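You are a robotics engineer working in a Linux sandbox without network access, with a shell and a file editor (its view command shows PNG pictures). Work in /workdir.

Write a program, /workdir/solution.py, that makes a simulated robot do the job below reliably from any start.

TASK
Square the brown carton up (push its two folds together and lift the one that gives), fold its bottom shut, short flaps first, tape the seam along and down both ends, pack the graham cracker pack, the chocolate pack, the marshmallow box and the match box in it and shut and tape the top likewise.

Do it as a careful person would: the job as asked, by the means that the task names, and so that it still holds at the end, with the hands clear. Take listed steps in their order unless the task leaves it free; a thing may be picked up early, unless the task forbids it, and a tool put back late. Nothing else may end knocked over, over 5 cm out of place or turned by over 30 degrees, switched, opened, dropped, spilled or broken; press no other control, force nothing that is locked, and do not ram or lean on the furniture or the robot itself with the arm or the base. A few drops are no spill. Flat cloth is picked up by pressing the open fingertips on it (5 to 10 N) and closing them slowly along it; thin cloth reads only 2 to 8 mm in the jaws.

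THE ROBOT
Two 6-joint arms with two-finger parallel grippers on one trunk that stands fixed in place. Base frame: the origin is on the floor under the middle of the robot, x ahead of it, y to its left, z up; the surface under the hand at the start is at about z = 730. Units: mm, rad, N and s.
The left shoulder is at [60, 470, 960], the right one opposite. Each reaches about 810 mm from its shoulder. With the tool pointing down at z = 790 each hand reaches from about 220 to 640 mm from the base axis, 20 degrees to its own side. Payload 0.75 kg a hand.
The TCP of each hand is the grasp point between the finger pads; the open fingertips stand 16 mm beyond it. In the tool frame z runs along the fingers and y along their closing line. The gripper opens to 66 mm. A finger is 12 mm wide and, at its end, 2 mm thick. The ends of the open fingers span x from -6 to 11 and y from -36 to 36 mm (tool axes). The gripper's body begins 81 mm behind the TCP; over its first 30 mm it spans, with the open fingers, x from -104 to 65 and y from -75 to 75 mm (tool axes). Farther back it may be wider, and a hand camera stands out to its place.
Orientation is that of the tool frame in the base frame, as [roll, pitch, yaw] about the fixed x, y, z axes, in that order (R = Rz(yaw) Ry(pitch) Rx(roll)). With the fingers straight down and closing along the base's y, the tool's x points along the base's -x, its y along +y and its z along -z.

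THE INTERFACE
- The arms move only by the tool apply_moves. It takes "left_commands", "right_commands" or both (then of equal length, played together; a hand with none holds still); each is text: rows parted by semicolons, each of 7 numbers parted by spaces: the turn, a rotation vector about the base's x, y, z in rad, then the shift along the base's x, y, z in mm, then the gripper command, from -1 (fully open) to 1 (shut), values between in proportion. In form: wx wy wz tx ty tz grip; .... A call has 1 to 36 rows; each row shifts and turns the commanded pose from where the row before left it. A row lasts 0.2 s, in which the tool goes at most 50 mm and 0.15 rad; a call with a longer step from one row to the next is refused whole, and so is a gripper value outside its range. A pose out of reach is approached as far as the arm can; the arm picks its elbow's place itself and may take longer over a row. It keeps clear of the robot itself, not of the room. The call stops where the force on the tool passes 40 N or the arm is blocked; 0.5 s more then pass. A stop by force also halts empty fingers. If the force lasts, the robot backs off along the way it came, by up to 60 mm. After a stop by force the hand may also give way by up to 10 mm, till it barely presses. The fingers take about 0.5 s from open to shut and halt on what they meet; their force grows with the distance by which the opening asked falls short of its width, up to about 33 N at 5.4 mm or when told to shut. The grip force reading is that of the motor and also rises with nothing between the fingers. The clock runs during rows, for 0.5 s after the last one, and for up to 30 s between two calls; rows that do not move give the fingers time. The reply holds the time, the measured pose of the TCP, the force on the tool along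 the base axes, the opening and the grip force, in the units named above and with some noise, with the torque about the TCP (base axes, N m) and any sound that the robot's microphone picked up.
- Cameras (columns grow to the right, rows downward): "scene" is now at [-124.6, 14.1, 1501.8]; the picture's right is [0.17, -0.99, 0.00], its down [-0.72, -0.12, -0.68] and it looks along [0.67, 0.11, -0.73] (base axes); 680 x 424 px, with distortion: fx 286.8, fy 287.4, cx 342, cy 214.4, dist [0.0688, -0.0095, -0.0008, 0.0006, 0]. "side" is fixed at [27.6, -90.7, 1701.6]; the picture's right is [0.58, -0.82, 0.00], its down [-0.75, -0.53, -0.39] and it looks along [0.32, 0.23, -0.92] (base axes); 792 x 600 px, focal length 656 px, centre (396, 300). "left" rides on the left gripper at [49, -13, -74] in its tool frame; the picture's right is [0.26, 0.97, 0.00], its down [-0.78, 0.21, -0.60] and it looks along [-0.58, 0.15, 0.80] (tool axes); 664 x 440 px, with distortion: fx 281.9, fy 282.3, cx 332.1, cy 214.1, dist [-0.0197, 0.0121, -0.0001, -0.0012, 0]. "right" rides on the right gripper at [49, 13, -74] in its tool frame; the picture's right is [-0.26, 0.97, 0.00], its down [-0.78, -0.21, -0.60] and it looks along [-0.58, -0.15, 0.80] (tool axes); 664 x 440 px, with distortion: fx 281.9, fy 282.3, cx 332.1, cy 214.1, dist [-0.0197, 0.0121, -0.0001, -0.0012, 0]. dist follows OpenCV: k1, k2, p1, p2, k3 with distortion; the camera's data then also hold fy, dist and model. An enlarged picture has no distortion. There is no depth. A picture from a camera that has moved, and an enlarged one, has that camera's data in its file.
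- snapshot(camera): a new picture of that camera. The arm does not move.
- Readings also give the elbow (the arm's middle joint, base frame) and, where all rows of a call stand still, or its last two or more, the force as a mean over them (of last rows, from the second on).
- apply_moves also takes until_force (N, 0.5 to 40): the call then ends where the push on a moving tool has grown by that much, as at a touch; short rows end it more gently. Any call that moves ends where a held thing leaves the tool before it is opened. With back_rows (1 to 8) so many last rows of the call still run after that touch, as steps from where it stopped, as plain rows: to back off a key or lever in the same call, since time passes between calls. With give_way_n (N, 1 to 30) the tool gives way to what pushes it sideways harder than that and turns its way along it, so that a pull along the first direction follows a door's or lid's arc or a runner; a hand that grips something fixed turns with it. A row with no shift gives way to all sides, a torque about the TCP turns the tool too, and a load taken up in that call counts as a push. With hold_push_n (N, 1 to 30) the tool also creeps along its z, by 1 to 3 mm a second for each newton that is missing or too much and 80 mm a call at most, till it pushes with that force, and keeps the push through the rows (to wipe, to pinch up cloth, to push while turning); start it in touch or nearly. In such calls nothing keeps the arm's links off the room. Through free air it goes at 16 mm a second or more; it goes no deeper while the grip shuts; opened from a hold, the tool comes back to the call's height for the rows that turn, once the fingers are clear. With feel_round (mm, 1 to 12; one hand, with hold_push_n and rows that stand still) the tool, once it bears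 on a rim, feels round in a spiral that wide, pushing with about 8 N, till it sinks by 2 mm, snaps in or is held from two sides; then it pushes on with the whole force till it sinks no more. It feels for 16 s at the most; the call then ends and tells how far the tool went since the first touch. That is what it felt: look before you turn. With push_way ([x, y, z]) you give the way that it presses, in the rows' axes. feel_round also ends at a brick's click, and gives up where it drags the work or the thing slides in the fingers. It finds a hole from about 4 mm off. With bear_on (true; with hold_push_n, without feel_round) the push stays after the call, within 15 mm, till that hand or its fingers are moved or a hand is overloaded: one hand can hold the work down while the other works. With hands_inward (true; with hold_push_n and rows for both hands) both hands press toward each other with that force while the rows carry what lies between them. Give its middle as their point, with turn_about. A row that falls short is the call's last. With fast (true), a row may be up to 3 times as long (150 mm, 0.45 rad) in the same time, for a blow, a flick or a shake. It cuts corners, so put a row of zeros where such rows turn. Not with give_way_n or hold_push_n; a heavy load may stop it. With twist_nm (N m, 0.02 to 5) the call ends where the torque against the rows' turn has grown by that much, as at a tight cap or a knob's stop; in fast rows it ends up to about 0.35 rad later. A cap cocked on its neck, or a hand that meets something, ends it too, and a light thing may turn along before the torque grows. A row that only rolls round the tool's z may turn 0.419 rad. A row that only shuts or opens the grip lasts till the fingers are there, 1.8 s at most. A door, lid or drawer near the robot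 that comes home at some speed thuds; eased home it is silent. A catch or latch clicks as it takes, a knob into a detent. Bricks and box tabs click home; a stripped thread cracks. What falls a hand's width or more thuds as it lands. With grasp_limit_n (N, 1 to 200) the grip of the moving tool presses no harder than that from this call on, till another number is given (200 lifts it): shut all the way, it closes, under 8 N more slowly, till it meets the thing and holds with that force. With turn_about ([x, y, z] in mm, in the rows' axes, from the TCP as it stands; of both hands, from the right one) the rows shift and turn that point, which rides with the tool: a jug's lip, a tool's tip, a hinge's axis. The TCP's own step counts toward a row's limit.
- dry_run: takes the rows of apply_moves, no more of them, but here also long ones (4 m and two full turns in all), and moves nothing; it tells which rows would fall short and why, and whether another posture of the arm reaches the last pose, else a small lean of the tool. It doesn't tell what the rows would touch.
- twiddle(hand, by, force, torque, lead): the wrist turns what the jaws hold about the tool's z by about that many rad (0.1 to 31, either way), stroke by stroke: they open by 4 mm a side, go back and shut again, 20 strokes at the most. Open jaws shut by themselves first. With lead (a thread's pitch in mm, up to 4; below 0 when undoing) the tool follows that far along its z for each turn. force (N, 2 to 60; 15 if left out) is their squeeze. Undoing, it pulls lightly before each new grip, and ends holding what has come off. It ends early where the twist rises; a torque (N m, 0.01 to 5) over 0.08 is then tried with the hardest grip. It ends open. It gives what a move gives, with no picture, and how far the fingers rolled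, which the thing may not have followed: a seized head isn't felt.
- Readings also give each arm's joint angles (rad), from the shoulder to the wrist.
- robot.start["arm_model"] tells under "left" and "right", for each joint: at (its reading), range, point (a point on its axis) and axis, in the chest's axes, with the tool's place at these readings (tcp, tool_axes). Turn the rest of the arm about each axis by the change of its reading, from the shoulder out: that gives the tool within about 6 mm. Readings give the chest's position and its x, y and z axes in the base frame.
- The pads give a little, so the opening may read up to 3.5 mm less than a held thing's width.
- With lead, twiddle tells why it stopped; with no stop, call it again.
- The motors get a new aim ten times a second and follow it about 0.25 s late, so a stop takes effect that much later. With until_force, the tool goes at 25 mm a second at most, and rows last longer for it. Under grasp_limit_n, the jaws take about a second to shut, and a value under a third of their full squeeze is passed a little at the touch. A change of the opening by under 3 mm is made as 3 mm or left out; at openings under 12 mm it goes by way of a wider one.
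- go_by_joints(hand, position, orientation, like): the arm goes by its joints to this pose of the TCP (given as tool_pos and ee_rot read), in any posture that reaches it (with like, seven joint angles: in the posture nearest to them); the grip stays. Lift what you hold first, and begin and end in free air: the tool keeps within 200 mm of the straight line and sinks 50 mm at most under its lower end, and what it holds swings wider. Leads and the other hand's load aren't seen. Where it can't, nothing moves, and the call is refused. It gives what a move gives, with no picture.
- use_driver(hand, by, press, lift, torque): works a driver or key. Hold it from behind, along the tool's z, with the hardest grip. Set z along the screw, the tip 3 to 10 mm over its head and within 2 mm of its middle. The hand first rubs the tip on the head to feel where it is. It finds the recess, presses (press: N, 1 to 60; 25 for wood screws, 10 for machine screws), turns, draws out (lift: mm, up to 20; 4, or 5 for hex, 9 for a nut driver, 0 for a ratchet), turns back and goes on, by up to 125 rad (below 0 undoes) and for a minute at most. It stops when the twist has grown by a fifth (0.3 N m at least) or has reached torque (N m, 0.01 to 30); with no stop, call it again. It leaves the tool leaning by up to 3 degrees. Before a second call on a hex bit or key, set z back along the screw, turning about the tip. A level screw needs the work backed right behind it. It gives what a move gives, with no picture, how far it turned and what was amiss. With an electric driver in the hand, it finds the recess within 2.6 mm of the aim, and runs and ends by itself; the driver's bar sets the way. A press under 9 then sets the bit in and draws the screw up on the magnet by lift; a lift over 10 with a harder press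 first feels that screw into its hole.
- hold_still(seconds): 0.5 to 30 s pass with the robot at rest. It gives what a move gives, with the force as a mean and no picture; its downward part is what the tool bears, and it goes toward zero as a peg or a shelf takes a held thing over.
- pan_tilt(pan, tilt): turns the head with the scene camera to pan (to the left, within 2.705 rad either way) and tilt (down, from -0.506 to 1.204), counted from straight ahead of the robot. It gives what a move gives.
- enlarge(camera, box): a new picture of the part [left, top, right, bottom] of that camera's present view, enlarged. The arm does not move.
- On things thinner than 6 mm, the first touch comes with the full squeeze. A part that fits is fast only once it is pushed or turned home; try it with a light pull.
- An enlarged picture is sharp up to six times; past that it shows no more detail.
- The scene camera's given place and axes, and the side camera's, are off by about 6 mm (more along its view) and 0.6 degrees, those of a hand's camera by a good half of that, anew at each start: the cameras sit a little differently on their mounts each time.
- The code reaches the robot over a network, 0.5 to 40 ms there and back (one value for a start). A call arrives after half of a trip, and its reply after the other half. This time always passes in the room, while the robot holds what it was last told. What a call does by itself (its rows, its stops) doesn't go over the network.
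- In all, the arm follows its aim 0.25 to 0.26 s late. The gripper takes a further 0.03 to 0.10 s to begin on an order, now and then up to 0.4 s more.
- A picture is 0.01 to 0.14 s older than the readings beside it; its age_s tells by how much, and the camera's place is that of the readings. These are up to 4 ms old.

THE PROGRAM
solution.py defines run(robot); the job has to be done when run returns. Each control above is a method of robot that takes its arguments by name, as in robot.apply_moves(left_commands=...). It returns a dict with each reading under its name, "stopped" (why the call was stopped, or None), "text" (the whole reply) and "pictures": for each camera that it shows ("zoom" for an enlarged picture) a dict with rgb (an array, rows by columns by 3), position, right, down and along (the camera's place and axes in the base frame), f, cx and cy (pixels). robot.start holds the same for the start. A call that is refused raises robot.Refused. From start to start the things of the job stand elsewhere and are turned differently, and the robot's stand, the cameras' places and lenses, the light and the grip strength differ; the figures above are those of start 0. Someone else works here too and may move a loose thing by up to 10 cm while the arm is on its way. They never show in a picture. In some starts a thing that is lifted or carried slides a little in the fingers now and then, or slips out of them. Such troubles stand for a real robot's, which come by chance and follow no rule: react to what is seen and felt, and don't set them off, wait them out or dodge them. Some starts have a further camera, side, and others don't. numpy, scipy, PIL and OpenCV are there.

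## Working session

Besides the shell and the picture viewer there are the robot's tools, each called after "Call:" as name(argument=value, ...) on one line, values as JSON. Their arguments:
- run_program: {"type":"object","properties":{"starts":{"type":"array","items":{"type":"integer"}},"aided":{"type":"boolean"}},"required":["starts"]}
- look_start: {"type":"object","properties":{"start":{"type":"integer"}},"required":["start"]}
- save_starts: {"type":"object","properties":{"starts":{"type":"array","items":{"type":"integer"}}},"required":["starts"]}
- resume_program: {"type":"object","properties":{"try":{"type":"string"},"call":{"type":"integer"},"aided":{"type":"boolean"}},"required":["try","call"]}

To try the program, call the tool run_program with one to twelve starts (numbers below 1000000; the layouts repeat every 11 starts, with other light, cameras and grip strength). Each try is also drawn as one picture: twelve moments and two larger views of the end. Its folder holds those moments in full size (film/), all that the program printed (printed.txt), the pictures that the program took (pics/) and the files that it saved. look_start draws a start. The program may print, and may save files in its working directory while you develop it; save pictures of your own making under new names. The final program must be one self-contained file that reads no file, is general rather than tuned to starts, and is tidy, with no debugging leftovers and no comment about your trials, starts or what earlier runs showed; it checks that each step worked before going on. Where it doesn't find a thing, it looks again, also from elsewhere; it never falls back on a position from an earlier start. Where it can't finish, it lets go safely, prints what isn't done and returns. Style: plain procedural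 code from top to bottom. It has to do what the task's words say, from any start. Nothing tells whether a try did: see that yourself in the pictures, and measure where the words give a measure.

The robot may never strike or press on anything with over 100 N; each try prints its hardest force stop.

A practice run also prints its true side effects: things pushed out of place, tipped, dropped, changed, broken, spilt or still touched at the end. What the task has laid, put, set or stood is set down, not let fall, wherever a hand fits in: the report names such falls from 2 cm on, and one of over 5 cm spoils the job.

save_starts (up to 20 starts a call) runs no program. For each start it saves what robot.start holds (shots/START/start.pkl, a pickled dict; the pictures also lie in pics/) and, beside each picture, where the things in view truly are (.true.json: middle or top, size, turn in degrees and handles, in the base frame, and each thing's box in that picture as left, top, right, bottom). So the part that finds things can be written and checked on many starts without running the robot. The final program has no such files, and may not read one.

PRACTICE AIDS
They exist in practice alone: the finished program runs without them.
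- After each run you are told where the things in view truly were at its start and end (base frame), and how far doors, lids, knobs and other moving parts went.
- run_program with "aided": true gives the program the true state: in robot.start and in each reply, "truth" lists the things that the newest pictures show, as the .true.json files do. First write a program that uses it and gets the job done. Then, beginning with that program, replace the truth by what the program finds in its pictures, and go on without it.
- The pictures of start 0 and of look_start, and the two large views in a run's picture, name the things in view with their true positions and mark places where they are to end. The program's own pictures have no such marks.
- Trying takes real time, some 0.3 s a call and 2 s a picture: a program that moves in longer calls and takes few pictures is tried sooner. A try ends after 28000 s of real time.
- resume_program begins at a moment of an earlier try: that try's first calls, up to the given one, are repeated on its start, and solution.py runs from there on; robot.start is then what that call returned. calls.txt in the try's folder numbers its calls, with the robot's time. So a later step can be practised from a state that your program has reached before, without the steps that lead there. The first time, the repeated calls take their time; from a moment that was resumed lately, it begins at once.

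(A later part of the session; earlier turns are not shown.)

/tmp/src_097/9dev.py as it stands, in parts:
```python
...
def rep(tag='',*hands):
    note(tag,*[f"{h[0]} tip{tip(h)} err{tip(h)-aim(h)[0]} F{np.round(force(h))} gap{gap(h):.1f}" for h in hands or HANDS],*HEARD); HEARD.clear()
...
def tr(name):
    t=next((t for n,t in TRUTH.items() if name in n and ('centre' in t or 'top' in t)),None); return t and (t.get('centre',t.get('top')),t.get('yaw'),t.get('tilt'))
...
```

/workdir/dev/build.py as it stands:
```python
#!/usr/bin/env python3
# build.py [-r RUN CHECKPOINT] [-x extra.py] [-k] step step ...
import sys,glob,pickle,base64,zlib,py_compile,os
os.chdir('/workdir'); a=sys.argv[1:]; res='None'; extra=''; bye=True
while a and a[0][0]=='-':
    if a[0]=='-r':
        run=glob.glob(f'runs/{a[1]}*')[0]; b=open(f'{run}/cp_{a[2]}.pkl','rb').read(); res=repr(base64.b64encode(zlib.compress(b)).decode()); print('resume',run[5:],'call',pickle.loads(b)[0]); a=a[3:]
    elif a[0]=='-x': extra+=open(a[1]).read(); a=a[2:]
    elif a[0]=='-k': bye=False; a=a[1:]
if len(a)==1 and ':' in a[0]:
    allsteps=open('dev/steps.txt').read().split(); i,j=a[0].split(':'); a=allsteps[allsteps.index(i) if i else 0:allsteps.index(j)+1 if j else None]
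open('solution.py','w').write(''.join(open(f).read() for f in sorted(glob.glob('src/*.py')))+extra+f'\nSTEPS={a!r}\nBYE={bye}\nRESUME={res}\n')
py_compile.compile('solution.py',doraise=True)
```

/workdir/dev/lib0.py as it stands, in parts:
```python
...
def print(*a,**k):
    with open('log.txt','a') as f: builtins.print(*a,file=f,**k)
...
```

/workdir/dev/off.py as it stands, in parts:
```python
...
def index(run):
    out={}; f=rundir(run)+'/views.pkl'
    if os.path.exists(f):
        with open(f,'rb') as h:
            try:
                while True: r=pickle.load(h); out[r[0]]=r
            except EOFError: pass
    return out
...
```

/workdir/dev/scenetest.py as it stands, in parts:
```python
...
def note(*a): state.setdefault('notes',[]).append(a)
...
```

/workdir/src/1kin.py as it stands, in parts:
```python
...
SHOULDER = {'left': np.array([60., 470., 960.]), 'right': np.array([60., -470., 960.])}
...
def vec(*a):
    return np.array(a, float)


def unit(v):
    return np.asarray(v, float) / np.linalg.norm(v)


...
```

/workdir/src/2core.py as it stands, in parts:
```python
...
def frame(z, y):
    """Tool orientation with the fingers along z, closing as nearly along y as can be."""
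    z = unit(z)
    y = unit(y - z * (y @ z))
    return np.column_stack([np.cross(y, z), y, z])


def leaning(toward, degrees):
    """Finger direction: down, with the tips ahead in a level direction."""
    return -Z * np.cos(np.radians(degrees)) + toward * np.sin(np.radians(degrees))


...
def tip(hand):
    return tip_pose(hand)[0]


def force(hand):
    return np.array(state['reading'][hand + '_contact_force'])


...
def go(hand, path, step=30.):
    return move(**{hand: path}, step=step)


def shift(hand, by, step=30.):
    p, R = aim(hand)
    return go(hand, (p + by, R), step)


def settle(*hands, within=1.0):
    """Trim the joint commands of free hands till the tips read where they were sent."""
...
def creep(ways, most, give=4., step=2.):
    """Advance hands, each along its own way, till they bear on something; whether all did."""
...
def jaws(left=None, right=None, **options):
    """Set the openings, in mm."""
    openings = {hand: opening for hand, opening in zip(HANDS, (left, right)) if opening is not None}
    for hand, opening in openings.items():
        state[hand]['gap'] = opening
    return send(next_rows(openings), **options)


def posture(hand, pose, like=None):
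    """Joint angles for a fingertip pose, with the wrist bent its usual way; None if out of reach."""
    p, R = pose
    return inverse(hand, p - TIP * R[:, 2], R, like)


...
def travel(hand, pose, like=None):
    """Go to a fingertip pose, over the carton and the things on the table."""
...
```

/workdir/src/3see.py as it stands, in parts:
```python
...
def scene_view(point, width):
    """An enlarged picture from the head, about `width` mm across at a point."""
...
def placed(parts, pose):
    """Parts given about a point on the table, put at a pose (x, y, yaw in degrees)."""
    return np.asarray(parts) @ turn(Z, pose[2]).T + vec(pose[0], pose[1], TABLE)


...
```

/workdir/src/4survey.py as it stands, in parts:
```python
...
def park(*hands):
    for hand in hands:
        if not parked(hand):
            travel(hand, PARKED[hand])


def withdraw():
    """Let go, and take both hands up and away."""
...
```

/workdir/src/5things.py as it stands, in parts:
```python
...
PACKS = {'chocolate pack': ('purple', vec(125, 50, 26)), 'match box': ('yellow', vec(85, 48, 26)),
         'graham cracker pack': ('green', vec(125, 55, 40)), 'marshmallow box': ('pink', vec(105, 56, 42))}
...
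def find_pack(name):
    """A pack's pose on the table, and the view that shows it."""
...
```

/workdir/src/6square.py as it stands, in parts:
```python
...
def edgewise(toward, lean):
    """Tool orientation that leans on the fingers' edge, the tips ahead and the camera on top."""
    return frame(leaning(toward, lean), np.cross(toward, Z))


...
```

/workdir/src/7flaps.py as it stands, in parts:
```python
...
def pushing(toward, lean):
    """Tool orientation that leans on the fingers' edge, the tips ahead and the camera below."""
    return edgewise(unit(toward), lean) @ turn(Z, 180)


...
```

```bash
cd /workdir; for s in 16 27 32 17; do echo "=== $s"; awk '/== make_room/,/== insist\(square/' runs/098_start$s/log.txt | cut -c1-200 | grep -v "locate scene"; done
```

```text
=== 16
== make_room call 54 t 112.6
   locate right red [ 434.4 -371.1   32.8] [0.4 0.3 0.2] 374 [81.  0.  0.]
   locate right red [ 434.1 -371.5   32.9] [0.4 0.2 0.2] 325 [82.  1.  0.]
   took r tip[ 393.4 -419.5  743.2] err[-0.1 -0.2  0.2] F[-5. -1.  1.] gap21.6
   gun [ 434.1 -371.5   32.9] ([438.0, -366.0, 759.0], 33.0, 0)
   chocolate pack [331.5 307.7  91.7] ([334.0, 307.0, 743.0], -88.0, 0)
   match box [450.8 223.7   4.1] ([454.0, 224.0, 743.0], 7.0, 0)
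   graham cracker pack [230.5 280.5 100.3] ([233.0, 279.0, 750.0], -79.0, 0)
   locate left green [231.4 279.1 100.2] [2.  0.4 1.8] 79 [24.  0.  0.]
   locate left green [228.9 279.   97.8] [1.6 0.3 1.5] 130 [38.  0.  0.]
   took l tip[229.8 270.3 749.4] err[-0.2 -0.8  0.5] F[-2.  3.  7.] gap58.2
   to [280. 450.  90.] grip [ 0.   0.3 -1. ]
   STOP stopped in row 4 (left hand): the held thing left the tool; the commanded pose is now the measured one [[-0.7, 0.19, 2.29, -0.26, 0.87, -2.21]]
   TROUBLE Trouble('the graham cracker pack did not get to its place') need:118 < carry:903 < fetch:930
   T trouble C[420, 32, 732] yaw-80 tilt0 lw=2
   graham cracker pack [227.2 278.4  97.6] ([229.0, 277.0, 750.0], -82.0, 0)
   locate left green [229.1 277.5  99.3] [0.5 0.6 0.8] 123 [28.  0.  0.]
   locate left green [230.1 277.7  99.4] [ 3.6 19.7  9.9] 3 [52.  0.  0.]
   TROUBLE Trouble('a thing is not where it was') need:118 < take:841 < fetch:928
   T trouble C[420, 32, 732] yaw-80 tilt0 lw=2
   graham cracker pack [227.1 278.5  97.6] ([229.0, 277.0, 750.0], -82.0, 0)
   locate left green [225.8 277.3  96.5] [2.4 0.5 2.2] 100 [30.  0.  0.]
   locate left green [224.9 277.2  96.7] [ 6.9 19.9  9.3] 5 [46.  0.  0.]
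   TROUBLE Trouble('a thing is not where it was') need:118 < take:841 < fetch:928
   T trouble C[420, 32, 732] yaw-80 tilt0 lw=2
   graham cracker pack [227.1 278.5  97.6] ([229.0, 277.0, 750.0], -82.0, 0)
   locate left green [229.1 277.   99.5] [0.5 0.5 0.6] 109 [28.  0.  0.]
   locate left green [227.5 276.7  99.2] [ 6.8 19.8  9.2] 9 [54.  0.  0.]
FAILED Trouble('a thing is not where it was') need:118 < take:841 < fetch:928 < insist:686 < make_room:940 < <module>:1
   T failed C[420, 32, 732] yaw-80 tilt0 lw=2
=== 27
== make_room call 53 t 106.9
   locate right red [ 430.  -371.7   33.3] [0.5 0.4 0.2] 397 [81.  0.  0.]
   locate right red [ 429.4 -371.4   33.3] [0.3 0.3 0.2] 415 [84.  0.  0.]
   took r tip[ 390.2 -418.2  742.7] err[ 1.1  1.2 -0.3] F[-5. -2.  3.] gap21.8
   gun [ 429.4 -371.4   33.3] ([438.0, -366.0, 759.0], 33.0, 0)
   chocolate pack [328.2 302.1  91.9] ([334.0, 307.0, 743.0], -88.0, 0)
   match box [448.  219.7   6.2] ([454.0, 224.0, 743.0], 7.0, 0)
   graham cracker pack [227.6 273.9 100.7] ([233.0, 279.0, 750.0], -79.0, 0)
   locate left green [230.  277.1  99. ] [1.2 0.4 1.8] 89 [21.  0.  0.]
   locate left green [228.2 277.1  98.3] [2.3 0.5 2.2] 71 [38.  0.  0.]
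   took l tip[228.2 269.9 749.9] err[-1.2  0.8  1. ] F[ 2. -3.  0.] gap58.6
   to [280. 430.  90.] grip [ 0.   0.3 -1. ]
   graham cracker pack [284.8 426.3 103. ] ([281.0, 429.0, 763.0], -86.0, 12)
   marshmallow box [483.1 379.4  45.6] ([490.0, 386.0, 751.0], -136.0, 0)
== insist(square) call 112 t 177.2
=== 32
== make_room call 53 t 103.3
   locate right red [ 478.8 -410.9   11.5] [0.3 0.3 0.2] 352 [85.  2.  0.]
   locate right red [ 478.8 -411.3   11.3] [0.3 0.2 0.2] 414 [87.  1.  0.]
   took r tip[ 422.4 -442.1  744.2] err[-1.2 -1.4  1.2] F[3. 1. 0.] gap21.6
   gun [ 478.8 -411.3   11.3] ([474.0, -416.0, 759.0], 10.0, 0)
   chocolate pack [423.8 300.2  97.3] ([426.0, 298.0, 743.0], 97.0, 0)
   match box [665.9 262.   39.9] ([670.0, 260.0, 743.0], 36.0, 0)
   locate left yellow [665.4 265.4  36.7] [0.4 0.4 0.6] 186 [87.  1.  0.]
   locate left yellow [665.1 265.5  36.8] [0.4 0.4 0.4] 214 [85.  1.  0.]
   took l tip[657.  263.1 742.2] err[-2.5  1.7  0.2] F[-0.  0. -0.] gap47.9
   to [600. 350.   0.] grip [ 0.5 -0.1 -0.9]
   match box [606.7 348.1 175.2] ([609.0, 345.0, 743.0], -2.0, 0)
   graham cracker pack [318.6 268.7  77.2] ([320.0, 268.0, 750.0], 77.0, 0)
   marshmallow box [514.1 246.4  89.7] ([516.0, 245.0, 751.0], -89.0, 0)
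== insist(square) call 109 t 172.2
=== 17
== make_room call 55 t 116.2
   locate right red [ 421.3 -345.7   32.9] [0.4 0.4 0.2] 329 [79.  0.  0.]
   locate right red [ 421.  -346.1   33.1] [0.4 0.3 0.2] 296 [85.  0.  0.]
   took r tip[ 380.  -393.8  743.3] err[-0.6  0.1  0.3] F[-2.  0.  3.] gap21.6
   gun [ 421.  -346.1   33.1] ([417.0, -351.0, 759.0], 33.0, 0)
   chocolate pack [343.9 250.   86.9] ([344.0, 247.0, 743.0], -94.0, 0)
   match box [574.6 259.7  98. ] ([576.0, 254.0, 743.0], 98.0, 0)
   graham cracker pack [252.7 257.8  93.6] ([253.0, 255.0, 750.0], -87.0, 0)
   locate left green [250.4 257.5  93.7] [0.4 0.5 0.6] 94 [19. 10.  0.]
   locate left green [250.1 258.9  93.7] [0.2 0.4 0.3] 166 [30.  2.  0.]
   took l tip[251.4 249.9 751.8] err[ 0.8 -0.9  0.3] F[ 2. -3.  0.] gap54.8
   to [280. 410.  90.] grip [ 0.   0.1 -1. ]
   graham cracker pack [285.  408.5  89.6] ([285.0, 406.0, 750.0], -90.0, 0)
   marshmallow box [469.3 341.1  86.2] ([470.0, 338.0, 751.0], -94.0, 0)
== insist(square) call 116 t 187.1
```

```bash
cd /workdir; cat > dev/moves.py <<'E'
# lists jumps of true poses of loose things between pictures
exec(open('/workdir/dev/off.py').read())
for pre in sys.argv[1:]:
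  for d in sorted(glob.glob(f'runs/{pre}*')):
    ix=index(d[5:]); last={}
    for k,r in ix.items():
        for n,x in r[3].items():
            if 'centre' in x and (any(p in n for p in PACKS) or n.endswith('tape gun')):
                p=vec(*x['centre'],x.get('yaw',0),x.get('tilt',0))
                if n in last and np.linalg.norm(p[:2]-last[n][1][:2])>15 and abs(p[2]-last[n][1][2])<3 and p[2]<762 and np.linalg.norm(p[:2]-last[n][1][:2])<110 and 'gun' not in n:
                    print(d[5:],n[:9],last[n][0],k,last[n][1],p,'r %.0f -> %.0f'%tuple(np.linalg.norm(a[:2]-(60,470)) for a in (last[n][1],p)), 'd %.0f'%np.linalg.norm(p[:2]-last[n][1][:2]))
                last[n]=k,p
E
python3 -W ignore dev/moves.py 093 096 097 098
```

```text
093_start11 match box 129 149 [539. 140. 743. 140.   0.] [ 543.  226.  743. -179.    0.] r 582 -> 541 d 86
093_start12 graham cr 628 643 [374. -14. 754.  90.   0.] [366. -40. 754.  49.   0.] r 577 -> 595 d 27
093_start12 chocolate 628 643 [303.  -6. 750. -89.   0.] [ 319.   12.  750. -130.    0.] r 534 -> 526 d 24
093_start12 match box 628 643 [445.  -3. 750.  89.   0.] [427. -79. 750.  48.   0.] r 610 -> 660 d 78
093_start12 graham cr 660 672 [366. -40. 754.  49.   0.] [ 399. -121.  754.   79.    0.] r 595 -> 681 d 87
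093_start12 match box 660 672 [427. -79. 750.  48.   0.] [ 470. -124.  750.   78.    0.] r 660 -> 722 d 62
093_start13 chocolate 101 116 [403. 165. 743. -96.   0.] [341. 233. 743. -90.   0.] r 459 -> 368 d 92
093_start13 match box 133 155 [525.  90. 743.  -6.   0.] [560. 190. 743.  -1.   0.] r 601 -> 573 d 106
097_start13 chocolate 91 107 [403. 165. 743. -96.   0.] [342. 234. 743. -89.   0.] r 459 -> 368 d 92
097_start13 match box 124 145 [525.  90. 743.  -6.   0.] [554. 193. 743.  -4.   0.] r 601 -> 566 d 107
097_start13 graham cr 731 748 [373.  -3. 754. -89.   0.] [ 374.  -37.  754. -133.    0.] r 567 -> 596 d 34
097_start13 chocolate 731 748 [303. -16. 750. -88.   0.] [ 314.    2.  750. -131.    0.] r 543 -> 532 d 21
097_start13 match box 731 748 [441.  -1. 750. -90.   0.] [ 426.  -83.  750. -133.    0.] r 606 -> 663 d 83
097_start13 graham cr 785 799 [ 370.  -45.  754. -134.    0.] [ 403. -116.  754. -102.    0.] r 601 -> 679 d 78
097_start13 chocolate 785 799 [ 311.   -5.  750. -132.    0.] [ 331. -113.  750. -100.    0.] r 537 -> 643 d 110
097_start13 match box 785 799 [ 421.  -91.  750. -134.    0.] [ 470. -128.  750. -102.    0.] r 667 -> 725 d 61
097_start14 chocolate 88 95 [413. 215. 743. -90.   0.] [399. 294. 743. -90.   0.] r 435 -> 382 d 80
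097_start14 graham cr 664 679 [378. -11. 754. -90.   0.] [ 368.  -41.  754. -130.    0.] r 577 -> 597 d 32
097_start14 chocolate 664 679 [308.   2. 750. -88.   0.] [ 322.   14.  750. -129.    0.] r 530 -> 526 d 18
097_start14 match box 664 679 [443.  -8. 750.  93.   0.] [420. -81. 750.  53.   0.] r 613 -> 658 d 77
097_start14 graham cr 711 726 [ 367.  -43.  754. -131.    0.] [ 405. -121.  754. -101.    0.] r 598 -> 684 d 87
097_start14 chocolate 711 726 [ 323.   12.  750. -130.    0.] [339. -95. 750. -99.   0.] r 528 -> 630 d 108
097_start14 match box 711 726 [419. -84. 750.  52.   0.] [ 470. -130.  750.   83.    0.] r 660 -> 727 d 69
097_start15 graham cr 652 668 [368.  -7. 754. -89.   0.] [ 357.  -46.  754. -133.    0.] r 568 -> 595 d 41
097_start15 chocolate 652 668 [297.   5. 750. -90.   0.] [ 314.   13.  750. -134.    0.] r 522 -> 523 d 19
097_start15 match box 652 668 [438.   6. 750. -88.   0.] [ 417.  -84.  750. -131.    0.] r 598 -> 659 d 92
097_start15 graham cr 686 700 [ 358.  -46.  754. -132.    0.] [ 395. -121.  754. -101.    0.] r 596 -> 679 d 84
097_start15 chocolate 686 700 [ 314.   13.  750. -134.    0.] [ 328.  -94.  750. -102.    0.] r 523 -> 624 d 108
097_start15 match box 686 700 [ 417.  -84.  750. -131.    0.] [ 466. -124.  750. -100.    0.] r 659 -> 719 d 63
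097_start18 graham cr 706 719 [371. -15. 754. -89.   0.] [ 361.  -46.  754. -133.    0.] r 576 -> 597 d 33
097_start18 chocolate 706 719 [301. -18. 750. -90.   0.] [ 308.    0.  750. -134.    0.] r 544 -> 531 d 19
097_start18 match box 706 719 [439. -12. 750.  92.   0.] [413. -91. 750.  48.   0.] r 613 -> 663 d 83
097_start18 graham cr 737 749 [ 361.  -46.  754. -133.    0.] [ 393. -121.  754. -102.    0.] r 597 -> 678 d 82
097_start18 match box 737 749 [413. -91. 750.  48.   0.] [ 460. -133.  750.   79.    0.] r 663 -> 724 d 63
097_start21 graham cr 589 601 [370. -12. 754.  90.   0.] [361. -50. 754.  46.   0.] r 573 -> 601 d 39
097_start21 chocolate 589 601 [299.  -5. 750.  90.   0.] [315.   5. 750.  46.   0.] r 532 -> 530 d 19
097_start21 match box 589 601 [442.  -2. 750. -90.   0.] [ 420.  -93.  750. -134.    0.] r 607 -> 668 d 94
097_start21 graham cr 619 633 [361. -50. 754.  46.   0.] [ 395. -127.  754.   79.    0.] r 601 -> 685 d 84
097_start21 chocolate 619 633 [315.   4. 750.  46.   0.] [ 328. -105.  750.   78.    0.] r 531 -> 634 d 110
097_start21 match box 619 633 [ 420.  -93.  750. -134.    0.] [ 468. -131.  750. -102.    0.] r 668 -> 726 d 61
098_start17 graham cr 611 625 [373. -15. 754. -90.   0.] [ 364.  -53.  754. -135.    0.] r 577 -> 605 d 39
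098_start17 chocolate 611 625 [304.   1. 750. -91.   0.] [ 326.    7.  750. -136.    0.] r 529 -> 534 d 23
098_start17 match box 611 625 [441. -12. 750.  89.   0.] [415. -98. 750.  45.   0.] r 614 -> 670 d 90
098_start17 graham cr 643 659 [ 364.  -53.  754. -135.    0.] [ 400. -128.  754. -103.    0.] r 605 -> 688 d 83
098_start17 chocolate 643 659 [ 326.    7.  750. -136.    0.] [ 336.  -98.  750. -104.    0.] r 534 -> 632 d 105
098_start17 match box 643 659 [415. -98. 750.  45.   0.] [ 467. -139.  750.   77.    0.] r 670 -> 732 d 66
098_start19 chocolate 558 562 [372. 323. 743. -87.   0.] [351. 231. 743. -88.   0.] r 345 -> 377 d 94
098_start19 graham cr 775 787 [374.  -7. 754. -90.   0.] [ 369.  -41.  754. -134.    0.] r 571 -> 597 d 34
098_start19 chocolate 775 787 [306. -11. 750. -89.   0.] [ 318.    4.  750. -133.    0.] r 540 -> 533 d 19
098_start19 match box 775 787 [445.  -7. 750. -90.   0.] [ 420.  -91.  750. -135.    0.] r 613 -> 667 d 88
098_start19 graham cr 805 820 [ 369.  -41.  754. -134.    0.] [ 404. -116.  754. -102.    0.] r 597 -> 680 d 83
098_start19 match box 805 820 [ 420.  -91.  750. -135.    0.] [ 474. -132.  750. -103.    0.] r 667 -> 731 d 68
098_start20 match box 86 92 [540.  73. 743.  76.   0.] [518.   8. 743.  76.   0.] r 623 -> 651 d 69
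098_start20 graham cr 644 657 [375. -15. 754.  92.   0.] [367. -45. 754.  48.   0.] r 578 -> 600 d 31
098_start20 chocolate 644 657 [306.  -9. 750. -90.   0.] [ 322.    7.  750. -133.    0.] r 538 -> 532 d 23
098_start20 match box 644 657 [445. -20. 750.  90.   0.] [415. -97. 750.  46.   0.] r 623 -> 669 d 83
098_start20 graham cr 673 687 [367. -45. 754.  48.   0.] [ 400. -120.  754.   79.    0.] r 600 -> 681 d 82
098_start20 chocolate 673 687 [ 322.    7.  750. -133.    0.] [ 334.  -99.  750. -102.    0.] r 532 -> 632 d 107
098_start20 match box 673 687 [415. -97. 750.  46.   0.] [ 468. -139.  750.   78.    0.] r 669 -> 733 d 68
098_start22 match box 118 137 [539. 140. 743. 140.   0.] [543. 225. 743. 180.   0.] r 582 -> 542 d 85
098_start22 graham cr 550 559 [295. 337. 750. -72.   0.] [236. 275. 750. -73.   0.] r 270 -> 263 d 86
098_start22 graham cr 584 597 [236. 275. 750. -73.   0.] [342. 270. 750. -90.   0.] r 263 -> 346 d 106
098_start22 graham cr 707 721 [369. -17. 754. -90.   0.] [ 360.  -50.  754. -134.    0.] r 577 -> 600 d 34
098_start22 chocolate 707 721 [301.  -9. 750. -89.   0.] [ 317.    3.  750. -133.    0.] r 536 -> 533 d 20
098_start22 match box 707 721 [441.  -7. 750.  91.   0.] [418. -93. 750.  47.   0.] r 610 -> 667 d 89
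098_start22 graham cr 739 757 [ 361.  -50.  754. -133.    0.] [ 395. -126.  754. -103.    0.] r 601 -> 684 d 83
098_start22 chocolate 739 757 [ 318.    2.  750. -133.    0.] [ 331. -103.  750. -102.    0.] r 534 -> 634 d 106
098_start22 match box 739 757 [419. -92. 750.  47.   0.] [ 466. -133.  750.   78.    0.] r 667 -> 727 d 62
098_start23 graham cr 600 613 [372.  -3. 754.  90.   0.] [366. -39. 754.  48.   0.] r 567 -> 594 d 36
098_start23 chocolate 600 613 [303.   1. 750. -90.   0.] [ 318.   10.  750. -132.    0.] r 528 -> 527 d 17
098_start23 match box 600 613 [442.  -3. 750.  90.   0.] [417. -86. 750.  48.   0.] r 608 -> 661 d 87
098_start23 graham cr 628 640 [366. -39. 754.  48.   0.] [ 397. -118.  754.   80.    0.] r 594 -> 678 d 85
098_start23 match box 628 640 [417. -86. 750.  48.   0.] [ 465. -131.  750.   80.    0.] r 661 -> 725 d 66
098_start24 chocolate 96 110 [403. 165. 743. -96.   0.] [342. 233. 743. -90.   0.] r 459 -> 368 d 91
098_start24 match box 125 144 [525.  90. 743.  -6.   0.] [560. 191. 743.   1.   0.] r 601 -> 573 d 107
098_start24 marshmall 246 259 [660. 256. 751.  73.   0.] [716. 241. 751.  76.   0.] r 637 -> 695 d 58
098_start25 graham cr 631 644 [380.  -4. 754. -89.   0.] [ 374.  -42.  754. -132.    0.] r 572 -> 601 d 38
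098_start25 chocolate 631 644 [312.   6. 750. -90.   0.] [ 331.   11.  750. -133.    0.] r 528 -> 533 d 20
098_start25 match box 631 644 [449.  -5. 750.  92.   0.] [423. -91. 750.  49.   0.] r 614 -> 668 d 90
098_start25 graham cr 662 679 [ 374.  -42.  754. -132.    0.] [ 410. -118.  754. -100.    0.] r 601 -> 684 d 84
098_start25 chocolate 662 679 [ 331.   11.  750. -133.    0.] [ 345.  -96.  750. -101.    0.] r 533 -> 634 d 108
098_start25 match box 662 679 [423. -91. 750.  49.   0.] [ 477. -133.  750.   81.    0.] r 668 -> 733 d 68
098_start26 chocolate 547 553 [434. 351. 743. -90.   0.] [426. 423. 743. -90.   0.] r 392 -> 369 d 72
098_start26 graham cr 738 751 [366.  -7. 754. -90.   0.] [ 361.  -46.  754. -133.    0.] r 567 -> 597 d 39
098_start26 chocolate 738 751 [299.   4. 750. -91.   0.] [ 320.    9.  750. -134.    0.] r 524 -> 529 d 22
098_start26 match box 738 751 [435.   5. 750. -89.   0.] [ 419.  -84.  750. -132.    0.] r 597 -> 660 d 90
098_start26 graham cr 769 781 [ 362.  -45.  754. -133.    0.] [ 397. -120.  753. -102.    0.] r 597 -> 679 d 83
098_start26 chocolate 769 781 [ 320.    9.  750. -134.    0.] [ 333.  -95.  750. -103.    0.] r 529 -> 627 d 105
098_start26 match box 769 781 [ 420.  -83.  750. -132.    0.] [ 466. -122.  750. -100.    0.] r 660 -> 718 d 60
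098_start27 graham cr 681 691 [375.  -4. 754. -89.   0.] [ 365.  -36.  754. -132.    0.] r 569 -> 591 d 34
098_start27 chocolate 681 691 [307.   1. 750. -89.   0.] [ 318.   13.  750. -132.    0.] r 530 -> 525 d 16
098_start27 match box 681 691 [449.   0. 750.  91.   0.] [423. -83. 750.  49.   0.] r 610 -> 661 d 87
098_start27 graham cr 708 722 [ 365.  -36.  754. -132.    0.] [ 401. -115.  754. -101.    0.] r 591 -> 677 d 87
098_start27 match box 708 722 [423. -83. 750.  49.   0.] [ 475. -126.  750.   80.    0.] r 661 -> 726 d 67
098_start29 graham cr 600 613 [370. -14. 754. -90.   0.] [ 360.  -49.  754. -133.    0.] r 575 -> 599 d 36
098_start29 chocolate 600 613 [299. -15. 750. -89.   0.] [ 308.   -1.  750. -132.    0.] r 541 -> 532 d 17
098_start29 match box 600 613 [442. -17. 750.  91.   0.] [ 411. -100.  750.   48.    0.] r 619 -> 669 d 89
098_start29 graham cr 628 642 [ 360.  -49.  754. -133.    0.] [ 394. -125.  754. -102.    0.] r 599 -> 682 d 83
098_start29 match box 628 642 [411. -99. 750.  49.   0.] [ 464. -142.  750.   80.    0.] r 669 -> 733 d 68
098_start32 match box 90 107 [670. 260. 743.  36.   0.] [609. 345. 743.  -2.   0.] r 645 -> 563 d 105
098_start32 graham cr 599 611 [375. -15. 754.  90.   0.] [364. -50. 754.  46.   0.] r 578 -> 602 d 37
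098_start32 chocolate 599 611 [306.  -7. 750.  88.   0.] [319.   3. 750.  44.   0.] r 537 -> 534 d 16
098_start32 match box 599 611 [442. -11. 750. -89.   0.] [ 415.  -93.  750. -132.    0.] r 614 -> 666 d 86
098_start32 graham cr 629 643 [365. -51. 754.  46.   0.] [ 398. -127.  753.   78.    0.] r 604 -> 686 d 83
098_start32 chocolate 629 643 [321.   1. 750.  44.   0.] [ 333. -107.  750.   77.    0.] r 537 -> 638 d 109
098_start32 match box 629 643 [ 417.  -95.  750. -132.    0.] [ 465. -137.  750. -100.    0.] r 668 -> 730 d 64
```

```bash
cd /workdir; cat > dev/x_pull.py <<'E'

def xpull():
    modes=[(40,'edge',0),(40,'face',0),(45,'edge',60),(25,'edge',0),(50,'face',0),(30,'face',0),(50,'edge',0),(15,'edge',60),(32,'edge',60),(20,'face',0)]
    for lean,kind,opening in modes:
        poses={n:find_pack(n)[0] for n in ('match box','marshmallow box')}
        name=max(poses,key=lambda n:np.linalg.norm(poses[n][:2]-SHOULDER['left'][:2])); pose=poses[name]; size=PACKS[name][1]
        out=unit(np.r_[pose[:2]-SHOULDER['left'][:2],0]); t0=tr(name)
        Rs=[pushing(out,lean)] if kind=='edge' else [frame(leaning(out,lean),s*out) for s in (1,-1)]
        top=placed(size[2]*Z,pose)-8*out
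        Rs=[R for R in Rs if all(posture('left',(top+h*Z-d*out,R)) is not None for h in (-10,60) for d in (0,40))]
        if not Rs: note('no reach',lean,kind,name); continue
        R=Rs[0]
        try:
            jaws(left=opening)
            travel('left',(top+60*Z,R)); go('left',(top+12*Z,R)); settle('left')
            ok=creep({'left':-Z},30,give=4); rep('   on','left'); a=tip('left')
            shift('left',-30*out,step=6); rep('   pulled','left'); b=tip('left')
            shift('left',60*Z); park('left')
        except Trouble as e: note('trouble',e); withdraw()
        find_pack(name); t1=tr(name)
        note('MODE',lean,kind,opening,name,ok,'tip moved',(a-b)@out,'pack moved',(vec(*t0[0])-vec(*t1[0]))@out,'turned',t1[1]-t0[1],'tilt',t1[2])
E
python3 dev/build.py -x dev/x_pull.py survey xpull; python3 -W ignore dev/mock.py 1 | head -5
```

```text
1 ok 76 moves 202.6 s
   tight: xpull/l r599 j0.05 d183;
```

Call:
run_program(starts=[1,10,2], aided=true)

```text
start 1: the program ran to its end; ended at 257 s after 195 calls; force stops 0; side effects: none; picture: runs/099_start1/film.png
truly, at the start (base frame, mm): brown carton middle [377.0, 23.0, 732.0], turned -57.0 degrees; graham cracker pack middle [358.0, 307.0, 750.0], turned 100.0 degrees; brown carton inside top [339.0, -1.0, 813.0], turned -57.0 degrees; chocolate pack middle [549.0, 248.0, 743.0], turned -86.0 degrees; marshmallow box middle [448.0, 300.0, 751.0], turned -83.0 degrees; match box middle [658.0, 205.0, 743.0], turned 140.0 degrees; brown carton left bottom flap middle [284.0, 5.0, 738.0], turned to 0.0 degrees (shut 90.0, open 0.0); brown carton front bottom flap middle [300.0, -26.0, 732.0], turned to 0.0 degrees (shut 90.0, open 0.0); brown carton left wall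 middle [358.0, 53.0, 738.0], turned to 2.0 degrees (shut 90.0, open 0.0); brown carton back bottom flap middle [387.0, -161.0, 741.0], turned to 0.0 degrees (shut 90.0, open 0.0); brown carton back wall middle [463.0, -111.0, 741.0], turned to 178.0 degrees (shut 90.0, open 0.0); brown carton left top flap middle [431.0, 100.0, 738.0], turned to 0.0 degrees (shut 90.0, open 0.0); brown carton front top flap middle [453.0, 73.0, 732.0], turned to 0.0 degrees (shut 90.0, open 0.0); brown carton back top flap middle [540.0, -62.0, 741.0], turned to 0.0 degrees (shut 90.0, open 0.0); red tape gun middle [410.0, -370.0, 759.0], turned 13.0 degrees
truly, at the end (base frame, mm): brown carton middle [377.0, 23.0, 732.0], turned -57.0 degrees; graham cracker pack middle [358.0, 307.0, 750.0], turned 100.0 degrees; brown carton inside top [339.0, -1.0, 813.0], turned -57.0 degrees; chocolate pack middle [530.0, 255.0, 743.0], turned -96.0 degrees; marshmallow box middle [448.0, 300.0, 751.0], turned -83.0 degrees; match box middle [614.0, 227.0, 743.0], turned 149.0 degrees; red tape gun middle [410.0, -370.0, 759.0], turned 13.0 degrees
truly, parts that move: brown carton left bottom flap turns from 90 (shut) to 0 (open) degrees: 0 at the start, 0 to 0 on the way, 0 at the end; brown carton front bottom flap turns from 90 (shut) to 0 (open) degrees: 0 at the start, 0 to 0 on the way, 0 at the end; brown carton left wall turns from 90 (shut) to 0 (open) degrees: 2 at the start, 2 to 2 on the way, 2 at the end; brown carton back bottom flap turns from 90 (shut) to 0 (open) degrees: 0 at the start, 0 to 0 on the way, 0 at the end; brown carton back wall turns from 90 (shut) to 0 (open) degrees: 178 at the start, 178 to 178 on the way, 178 at the end; brown carton left top flap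 turns from 90 (shut) to 0 (open) degrees: 0 at the start, 0 to 0 on the way, 0 at the end; brown carton front top flap turns from 90 (shut) to 0 (open) degrees: 0 at the start, 0 to 0 on the way, 0 at the end; brown carton back top flap turns from 90 (shut) to 0 (open) degrees: 0 at the start, 0 to 0 on the way, 0 at the end

start 10: the program ran to its end; ended at 254 s after 194 calls; force stops 0; side effects: none; picture: runs/099_start10/film.png
truly, at the start (base frame, mm): brown carton middle [460.0, 10.0, 732.0], turned -90.0 degrees; graham cracker pack middle [320.0, 268.0, 750.0], turned 77.0 degrees; brown carton inside top [415.0, 10.0, 813.0], turned -90.0 degrees; chocolate pack middle [426.0, 298.0, 743.0], turned 97.0 degrees; marshmallow box middle [516.0, 245.0, 751.0], turned -89.0 degrees; match box middle [670.0, 260.0, 743.0], turned 36.0 degrees; brown carton front bottom flap middle [369.0, 10.0, 732.0], turned to 0.0 degrees (shut 90.0, open 0.0); brown carton left bottom flap middle [373.0, 45.0, 738.0], turned to 0.0 degrees (shut 90.0, open 0.0); brown carton back bottom flap middle [369.0, -150.0, 741.0], turned to 0.0 degrees (shut 90.0, open 0.0); brown carton left wall middle [460.0, 45.0, 738.0], turned to 2.0 degrees (shut 90.0, open 0.0); brown carton back wall middle [460.0, -150.0, 741.0], turned to 178.0 degrees (shut 90.0, open 0.0); brown carton right bottom flap middle [373.0, -185.0, 735.0], turned to -0.0 degrees (shut 90.0, open 0.0); brown carton left top flap middle [547.0, 45.0, 738.0], turned to 0.0 degrees (shut 90.0, open 0.0); brown carton front top flap middle [551.0, 10.0, 732.0], turned to 0.0 degrees (shut 90.0, open 0.0); brown carton back top flap middle [551.0, -150.0, 741.0], turned to 0.0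 degrees (shut 90.0, open 0.0)
truly, at the end (base frame, mm): brown carton middle [460.0, 10.0, 732.0], turned -90.0 degrees; graham cracker pack middle [320.0, 268.0, 750.0], turned 77.0 degrees; brown carton inside top [415.0, 10.0, 813.0], turned -90.0 degrees; chocolate pack middle [417.0, 298.0, 743.0], turned 96.0 degrees; marshmallow box middle [482.0, 251.0, 751.0], turned -77.0 degrees; match box middle [546.0, 293.0, 743.0], turned 18.0 degrees; red tape gun middle [474.0, -416.0, 759.0], turned 10.0 degrees
truly, parts that move: brown carton front bottom flap turns from 90 (shut) to 0 (open) degrees: 0 at the start, 0 to 0 on the way, 0 at the end; brown carton left bottom flap turns from 90 (shut) to 0 (open) degrees: 0 at the start, 0 to 0 on the way, 0 at the end; brown carton back bottom flap turns from 90 (shut) to 0 (open) degrees: 0 at the start, 0 to 0 on the way, 0 at the end; brown carton left wall turns from 90 (shut) to 0 (open) degrees: 2 at the start, 2 to 2 on the way, 2 at the end; brown carton back wall turns from 90 (shut) to 0 (open) degrees: 178 at the start, 178 to 178 on the way, 178 at the end; brown carton right bottom flap turns from 90 (shut) to 0 (open) degrees: -0 at the start, -0 to -0 on the way, -0 at the end; brown carton left top flap turns from 90 (shut) to 0 (open) degrees: 0 at the start, 0 to 0 on the way, 0 at the end; brown carton front top flap turns from 90 (shut) to 0 (open) degrees: 0 at the start, 0 to 0 on the way, 0 at the end

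start 2: the program ran to its end; ended at 256 s after 190 calls; force stops 0; side effects: none; picture: runs/099_start2/film.png
truly, at the start (base frame, mm): brown carton middle [439.0, -80.0, 732.0], turned -119.0 degrees; graham cracker pack middle [489.0, 311.0, 750.0], turned 13.0 degrees; brown carton inside top [400.0, -59.0, 813.0], turned -119.0 degrees; chocolate pack middle [403.0, 165.0, 743.0], turned -96.0 degrees; marshmallow box middle [642.0, 262.0, 751.0], turned 76.0 degrees; match box middle [525.0, 90.0, 743.0], turned -6.0 degrees; brown carton back bottom flap middle [283.0, -177.0, 741.0], turned to 0.0 degrees (shut 90.0, open 0.0); brown carton left bottom flap middle [379.0, -7.0, 738.0], turned to 0.0 degrees (shut 90.0, open 0.0); brown carton right bottom flap middle [269.0, -210.0, 735.0], turned to -0.0 degrees (shut 90.0, open 0.0); brown carton front bottom flap middle [359.0, -36.0, 732.0], turned to 0.0 degrees (shut 90.0, open 0.0); brown carton back wall middle [363.0, -221.0, 741.0], turned to 178.0 degrees (shut 90.0, open 0.0); brown carton left wall middle [456.0, -49.0, 738.0], turned to 2.0 degrees (shut 90.0, open 0.0); brown carton back top flap middle [443.0, -264.0, 741.0], turned to 0.0 degrees (shut 90.0, open 0.0); brown carton front top flap middle [519.0, -124.0, 732.0], turned to 0.0 degrees (shut 90.0, open 0.0); brown carton left top flap middle [533.0, -91.0, 738.0], turned to 0.0 degrees (shut 90.0, open 0.0)
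truly, at the end (base frame, mm): brown carton middle [439.0, -80.0, 732.0], turned -119.0 degrees; graham cracker pack middle [489.0, 311.0, 750.0], turned 13.0 degrees; brown carton inside top [400.0, -59.0, 813.0], turned -119.0 degrees; chocolate pack middle [403.0, 165.0, 743.0], turned -96.0 degrees; marshmallow box middle [590.0, 280.0, 751.0], turned 77.0 degrees; match box middle [503.0, 106.0, 743.0], turned -8.0 degrees; red tape gun middle [464.0, -404.0, 759.0], turned 14.0 degrees; brown carton right top flap middle [423.0, -293.0, 735.0], turned to -0.0 degrees (shut 90.0, open 0.0); brown carton right wall middle [346.0, -252.0, 735.0], turned to 2.0 degrees (shut 90.0, open 0.0)
truly, parts that move: brown carton back bottom flap turns from 90 (shut) to 0 (open) degrees: 0 at the start, 0 to 0 on the way, 0 at the end; brown carton left bottom flap turns from 90 (shut) to 0 (open) degrees: 0 at the start, 0 to 0 on the way, 0 at the end; brown carton right bottom flap turns from 90 (shut) to 0 (open) degrees: -0 at the start, -0 to -0 on the way, -0 at the end; brown carton front bottom flap turns from 90 (shut) to 0 (open) degrees: 0 at the start, 0 to 0 on the way, 0 at the end; brown carton back wall turns from 90 (shut) to 0 (open) degrees: 178 at the start, 178 to 178 on the way, 178 at the end; brown carton left wall turns from 90 (shut) to 0 (open) degrees: 2 at the start, 2 to 2 on the way, 2 at the end; brown carton back top flap turns from 90 (shut) to 0 (open) degrees: 0 at the start, 0 to 0 on the way, 0 at the end; brown carton front top flap turns from 90 (shut) to 0 (open) degrees: 0 at the start, 0 to 0 on the way, 0 at the end
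```

```bash
cd /workdir; for s in 1 10 2; do echo == $s; grep -h "MODE\|no reach\|  on \|trouble" runs/099_start$s/log.txt | sed 's/tip\[[^]]*\]//' | cut -c1-150 | paste - - | awk '{$1=$1};1'; done
```

```text
== 1
on l err[ 4.4 -4.5 5.8] F[-5. 4. 5.] gap0.0 MODE 40 edge 0 match box True tip moved 32.7 pack moved 29.1 turned 0.0 tilt 0
no reach 40 face match box no reach 45 edge match box
on l err[ 2. -0.2 5.9] F[-5. 2. 6.] gap0.0 MODE 25 edge 0 match box True tip moved 30.0 pack moved 12.1 turned 1.0 tilt 0
no reach 50 face match box on l err[ 4.3 -0. 4.6] F[-4. 2. 4.] gap0.0
MODE 30 face 0 match box True tip moved 31.6 pack moved 6.9 turned 5.0 tilt 0 no reach 50 edge match box
on l err[-0.5 1.4 -1.5] F[-7. 4. 2.] gap59.7 MODE 15 edge 60 match box False tip moved 27.9 pack moved 0.9 turned 1.0 tilt 0
on l err[ 1.9 -2.2 4.2] F[-1. 0. 2.] gap59.7 MODE 32 edge 60 match box True tip moved 32.0 pack moved 0.1 turned 2.0 tilt 0
on l err[ 2.8 -2.8 4.8] F[ 0. -0. 1.] gap0.0 MODE 20 face 0 match box True tip moved 33.5 pack moved 0.0 turned 0.0 tilt 0
== 10
on l err[ 2.3 -2.2 4.3] F[-5. 2. 6.] gap0.0 MODE 40 edge 0 match box True tip moved 28.8 pack moved 29.1 turned 0.0 tilt 0
no reach 40 face match box no reach 45 edge match box
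on l err[ 0.9 -0. 4.5] F[-5. 2. 5.] gap0.0 MODE 25 edge 0 match box True tip moved 28.7 pack moved 26.9 turned -1.0 tilt 0
no reach 50 face match box on l err[ 2.5 -3.6 5.4] F[-4. 1. 6.] gap0.0
MODE 30 face 0 match box True tip moved 29.6 pack moved 28.2 turned 0.0 tilt 0 no reach 50 edge match box
on l err[-0.3 -1.4 5.1] F[-4. 3. 9.] gap60.2 MODE 15 edge 60 match box True tip moved 25.9 pack moved 15.7 turned -11.0 tilt 0
on l err[ 2.7 -3.2 4.3] F[-2. 1. 3.] gap60.2 MODE 32 edge 60 match box True tip moved 29.3 pack moved 11.4 turned -4.0 tilt 0
on l err[-0.1 1.6 4.7] F[-7. 2. 10.] gap0.0 MODE 20 face 0 match box True tip moved 24.7 pack moved 16.7 turned -2.0 tilt 0
== 2
on l err[2.9 1.5 4.8] F[-7. 2. 5.] gap0.0 MODE 40 edge 0 marshmallow box True tip moved 33.7 pack moved -3.2 turned 0.0 tilt 0
on l err[ 2.5 -3.4 5.4] F[-4. 2. 5.] gap0.0 MODE 40 face 0 marshmallow box True tip moved 30.1 pack moved 30.3 turned 0.0 tilt 0
no reach 45 edge match box on l err[ 2.9 -2. 5.4] F[-1. 1. 2.] gap0.0
MODE 25 edge 0 match box True tip moved 34.7 pack moved 0.0 turned 0.0 tilt 0 no reach 50 face match box
on l err[ 0.7 -1.3 4.1] F[-5. 4. 1.] gap0.0 MODE 30 face 0 match box True tip moved 30.2 pack moved 0.0 turned 0.0 tilt 0
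no reach 50 edge match box on l err[ 2. -1.3 4.1] F[-3. 2. 2.] gap60.1
MODE 15 edge 60 match box True tip moved 33.2 pack moved 0.0 turned 0.0 tilt 0 on l err[ 1.5 -1.9 4.2] F[-5. 4. 3.] gap60.1
MODE 32 edge 60 match box True tip moved 28.9 pack moved 27.2 turned -2.0 tilt 0 on l err[3.2 1.2 5.2] F[-2. 1. 6.] gap0.0
MODE 20 face 0 marshmallow box True tip moved 28.0 pack moved 27.8 turned 1.0 tilt 0
```

```bash
cd /workdir; cat > dev/x_pull.py <<'E'

def xpull():
    modes=[(40,'edge'),(35,'face'),(25,'edge'),(25,'face'),(32,'edge'),(15,'face'),(15,'edge'),(40,'face'),(0,'edge'),(0,'face')]
    for lean,kind in modes:
        poses={n:find_pack(n)[0] for n in (('match box','marshmallow box') if lean else ('graham cracker pack',))}
        name=max(poses,key=lambda n:np.linalg.norm(poses[n][:2]-SHOULDER['left'][:2])); pose=poses[name]; size=PACKS[name][1]
        out=unit(np.r_[pose[:2]-SHOULDER['left'][:2],0]) if lean else -X; t0=tr(name)
        Rs=[pushing(out,lean),edgewise(out,lean)] if kind=='edge' else [frame(leaning(out,lean),s*out) for s in (1,-1)]
        top=placed(size[2]*Z,pose)-6*out
        Rs=[R for R in Rs[:2 if lean<=25 or kind=='face' else 1] if all(posture('left',(top+h*Z-d*out,R)) is not None for h in (-10,40) for d in (0,30))]
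        if not Rs: note('no reach',lean,kind,name); continue
        R=Rs[0]
        try:
            jaws(left=0)
            travel('left',(top+40*Z,R)); go('left',(top+12*Z,R)); settle('left')
            ok=creep({'left':-Z},34,give=8); F=force('left'); a=tip('left')
            shift('left',-25*out,step=6); b=tip('left')
            scene_view(top,300); t1=tr(name)
            shift('left',25*out,step=6)
            shift('left',50*Z); park('left')
        except Trouble as e: note('trouble',e); withdraw(); continue
        note('MODE',lean,kind,name[:5],ok,'Fz',F[2],'z',(a-top)[2],'tip',(a-b)@out,'pack',(vec(*t0[0])-vec(*t1[0]))@out,'turned',t1[1]-t0[1],'tilt',t1[2])
E
python3 dev/build.py -x dev/x_pull.py survey xpull; python3 -W ignore dev/mock.py 1 2 5 | head -6
```

```text
1 ok 109 moves 271.3 s
   tight: xpull/l r599 j0.04 d70;
2 ok 109 moves 259.3 s
   tight:
5 ok 74 moves 196.8 s
   tight: xpull/l r411 j0.55 d15;
```

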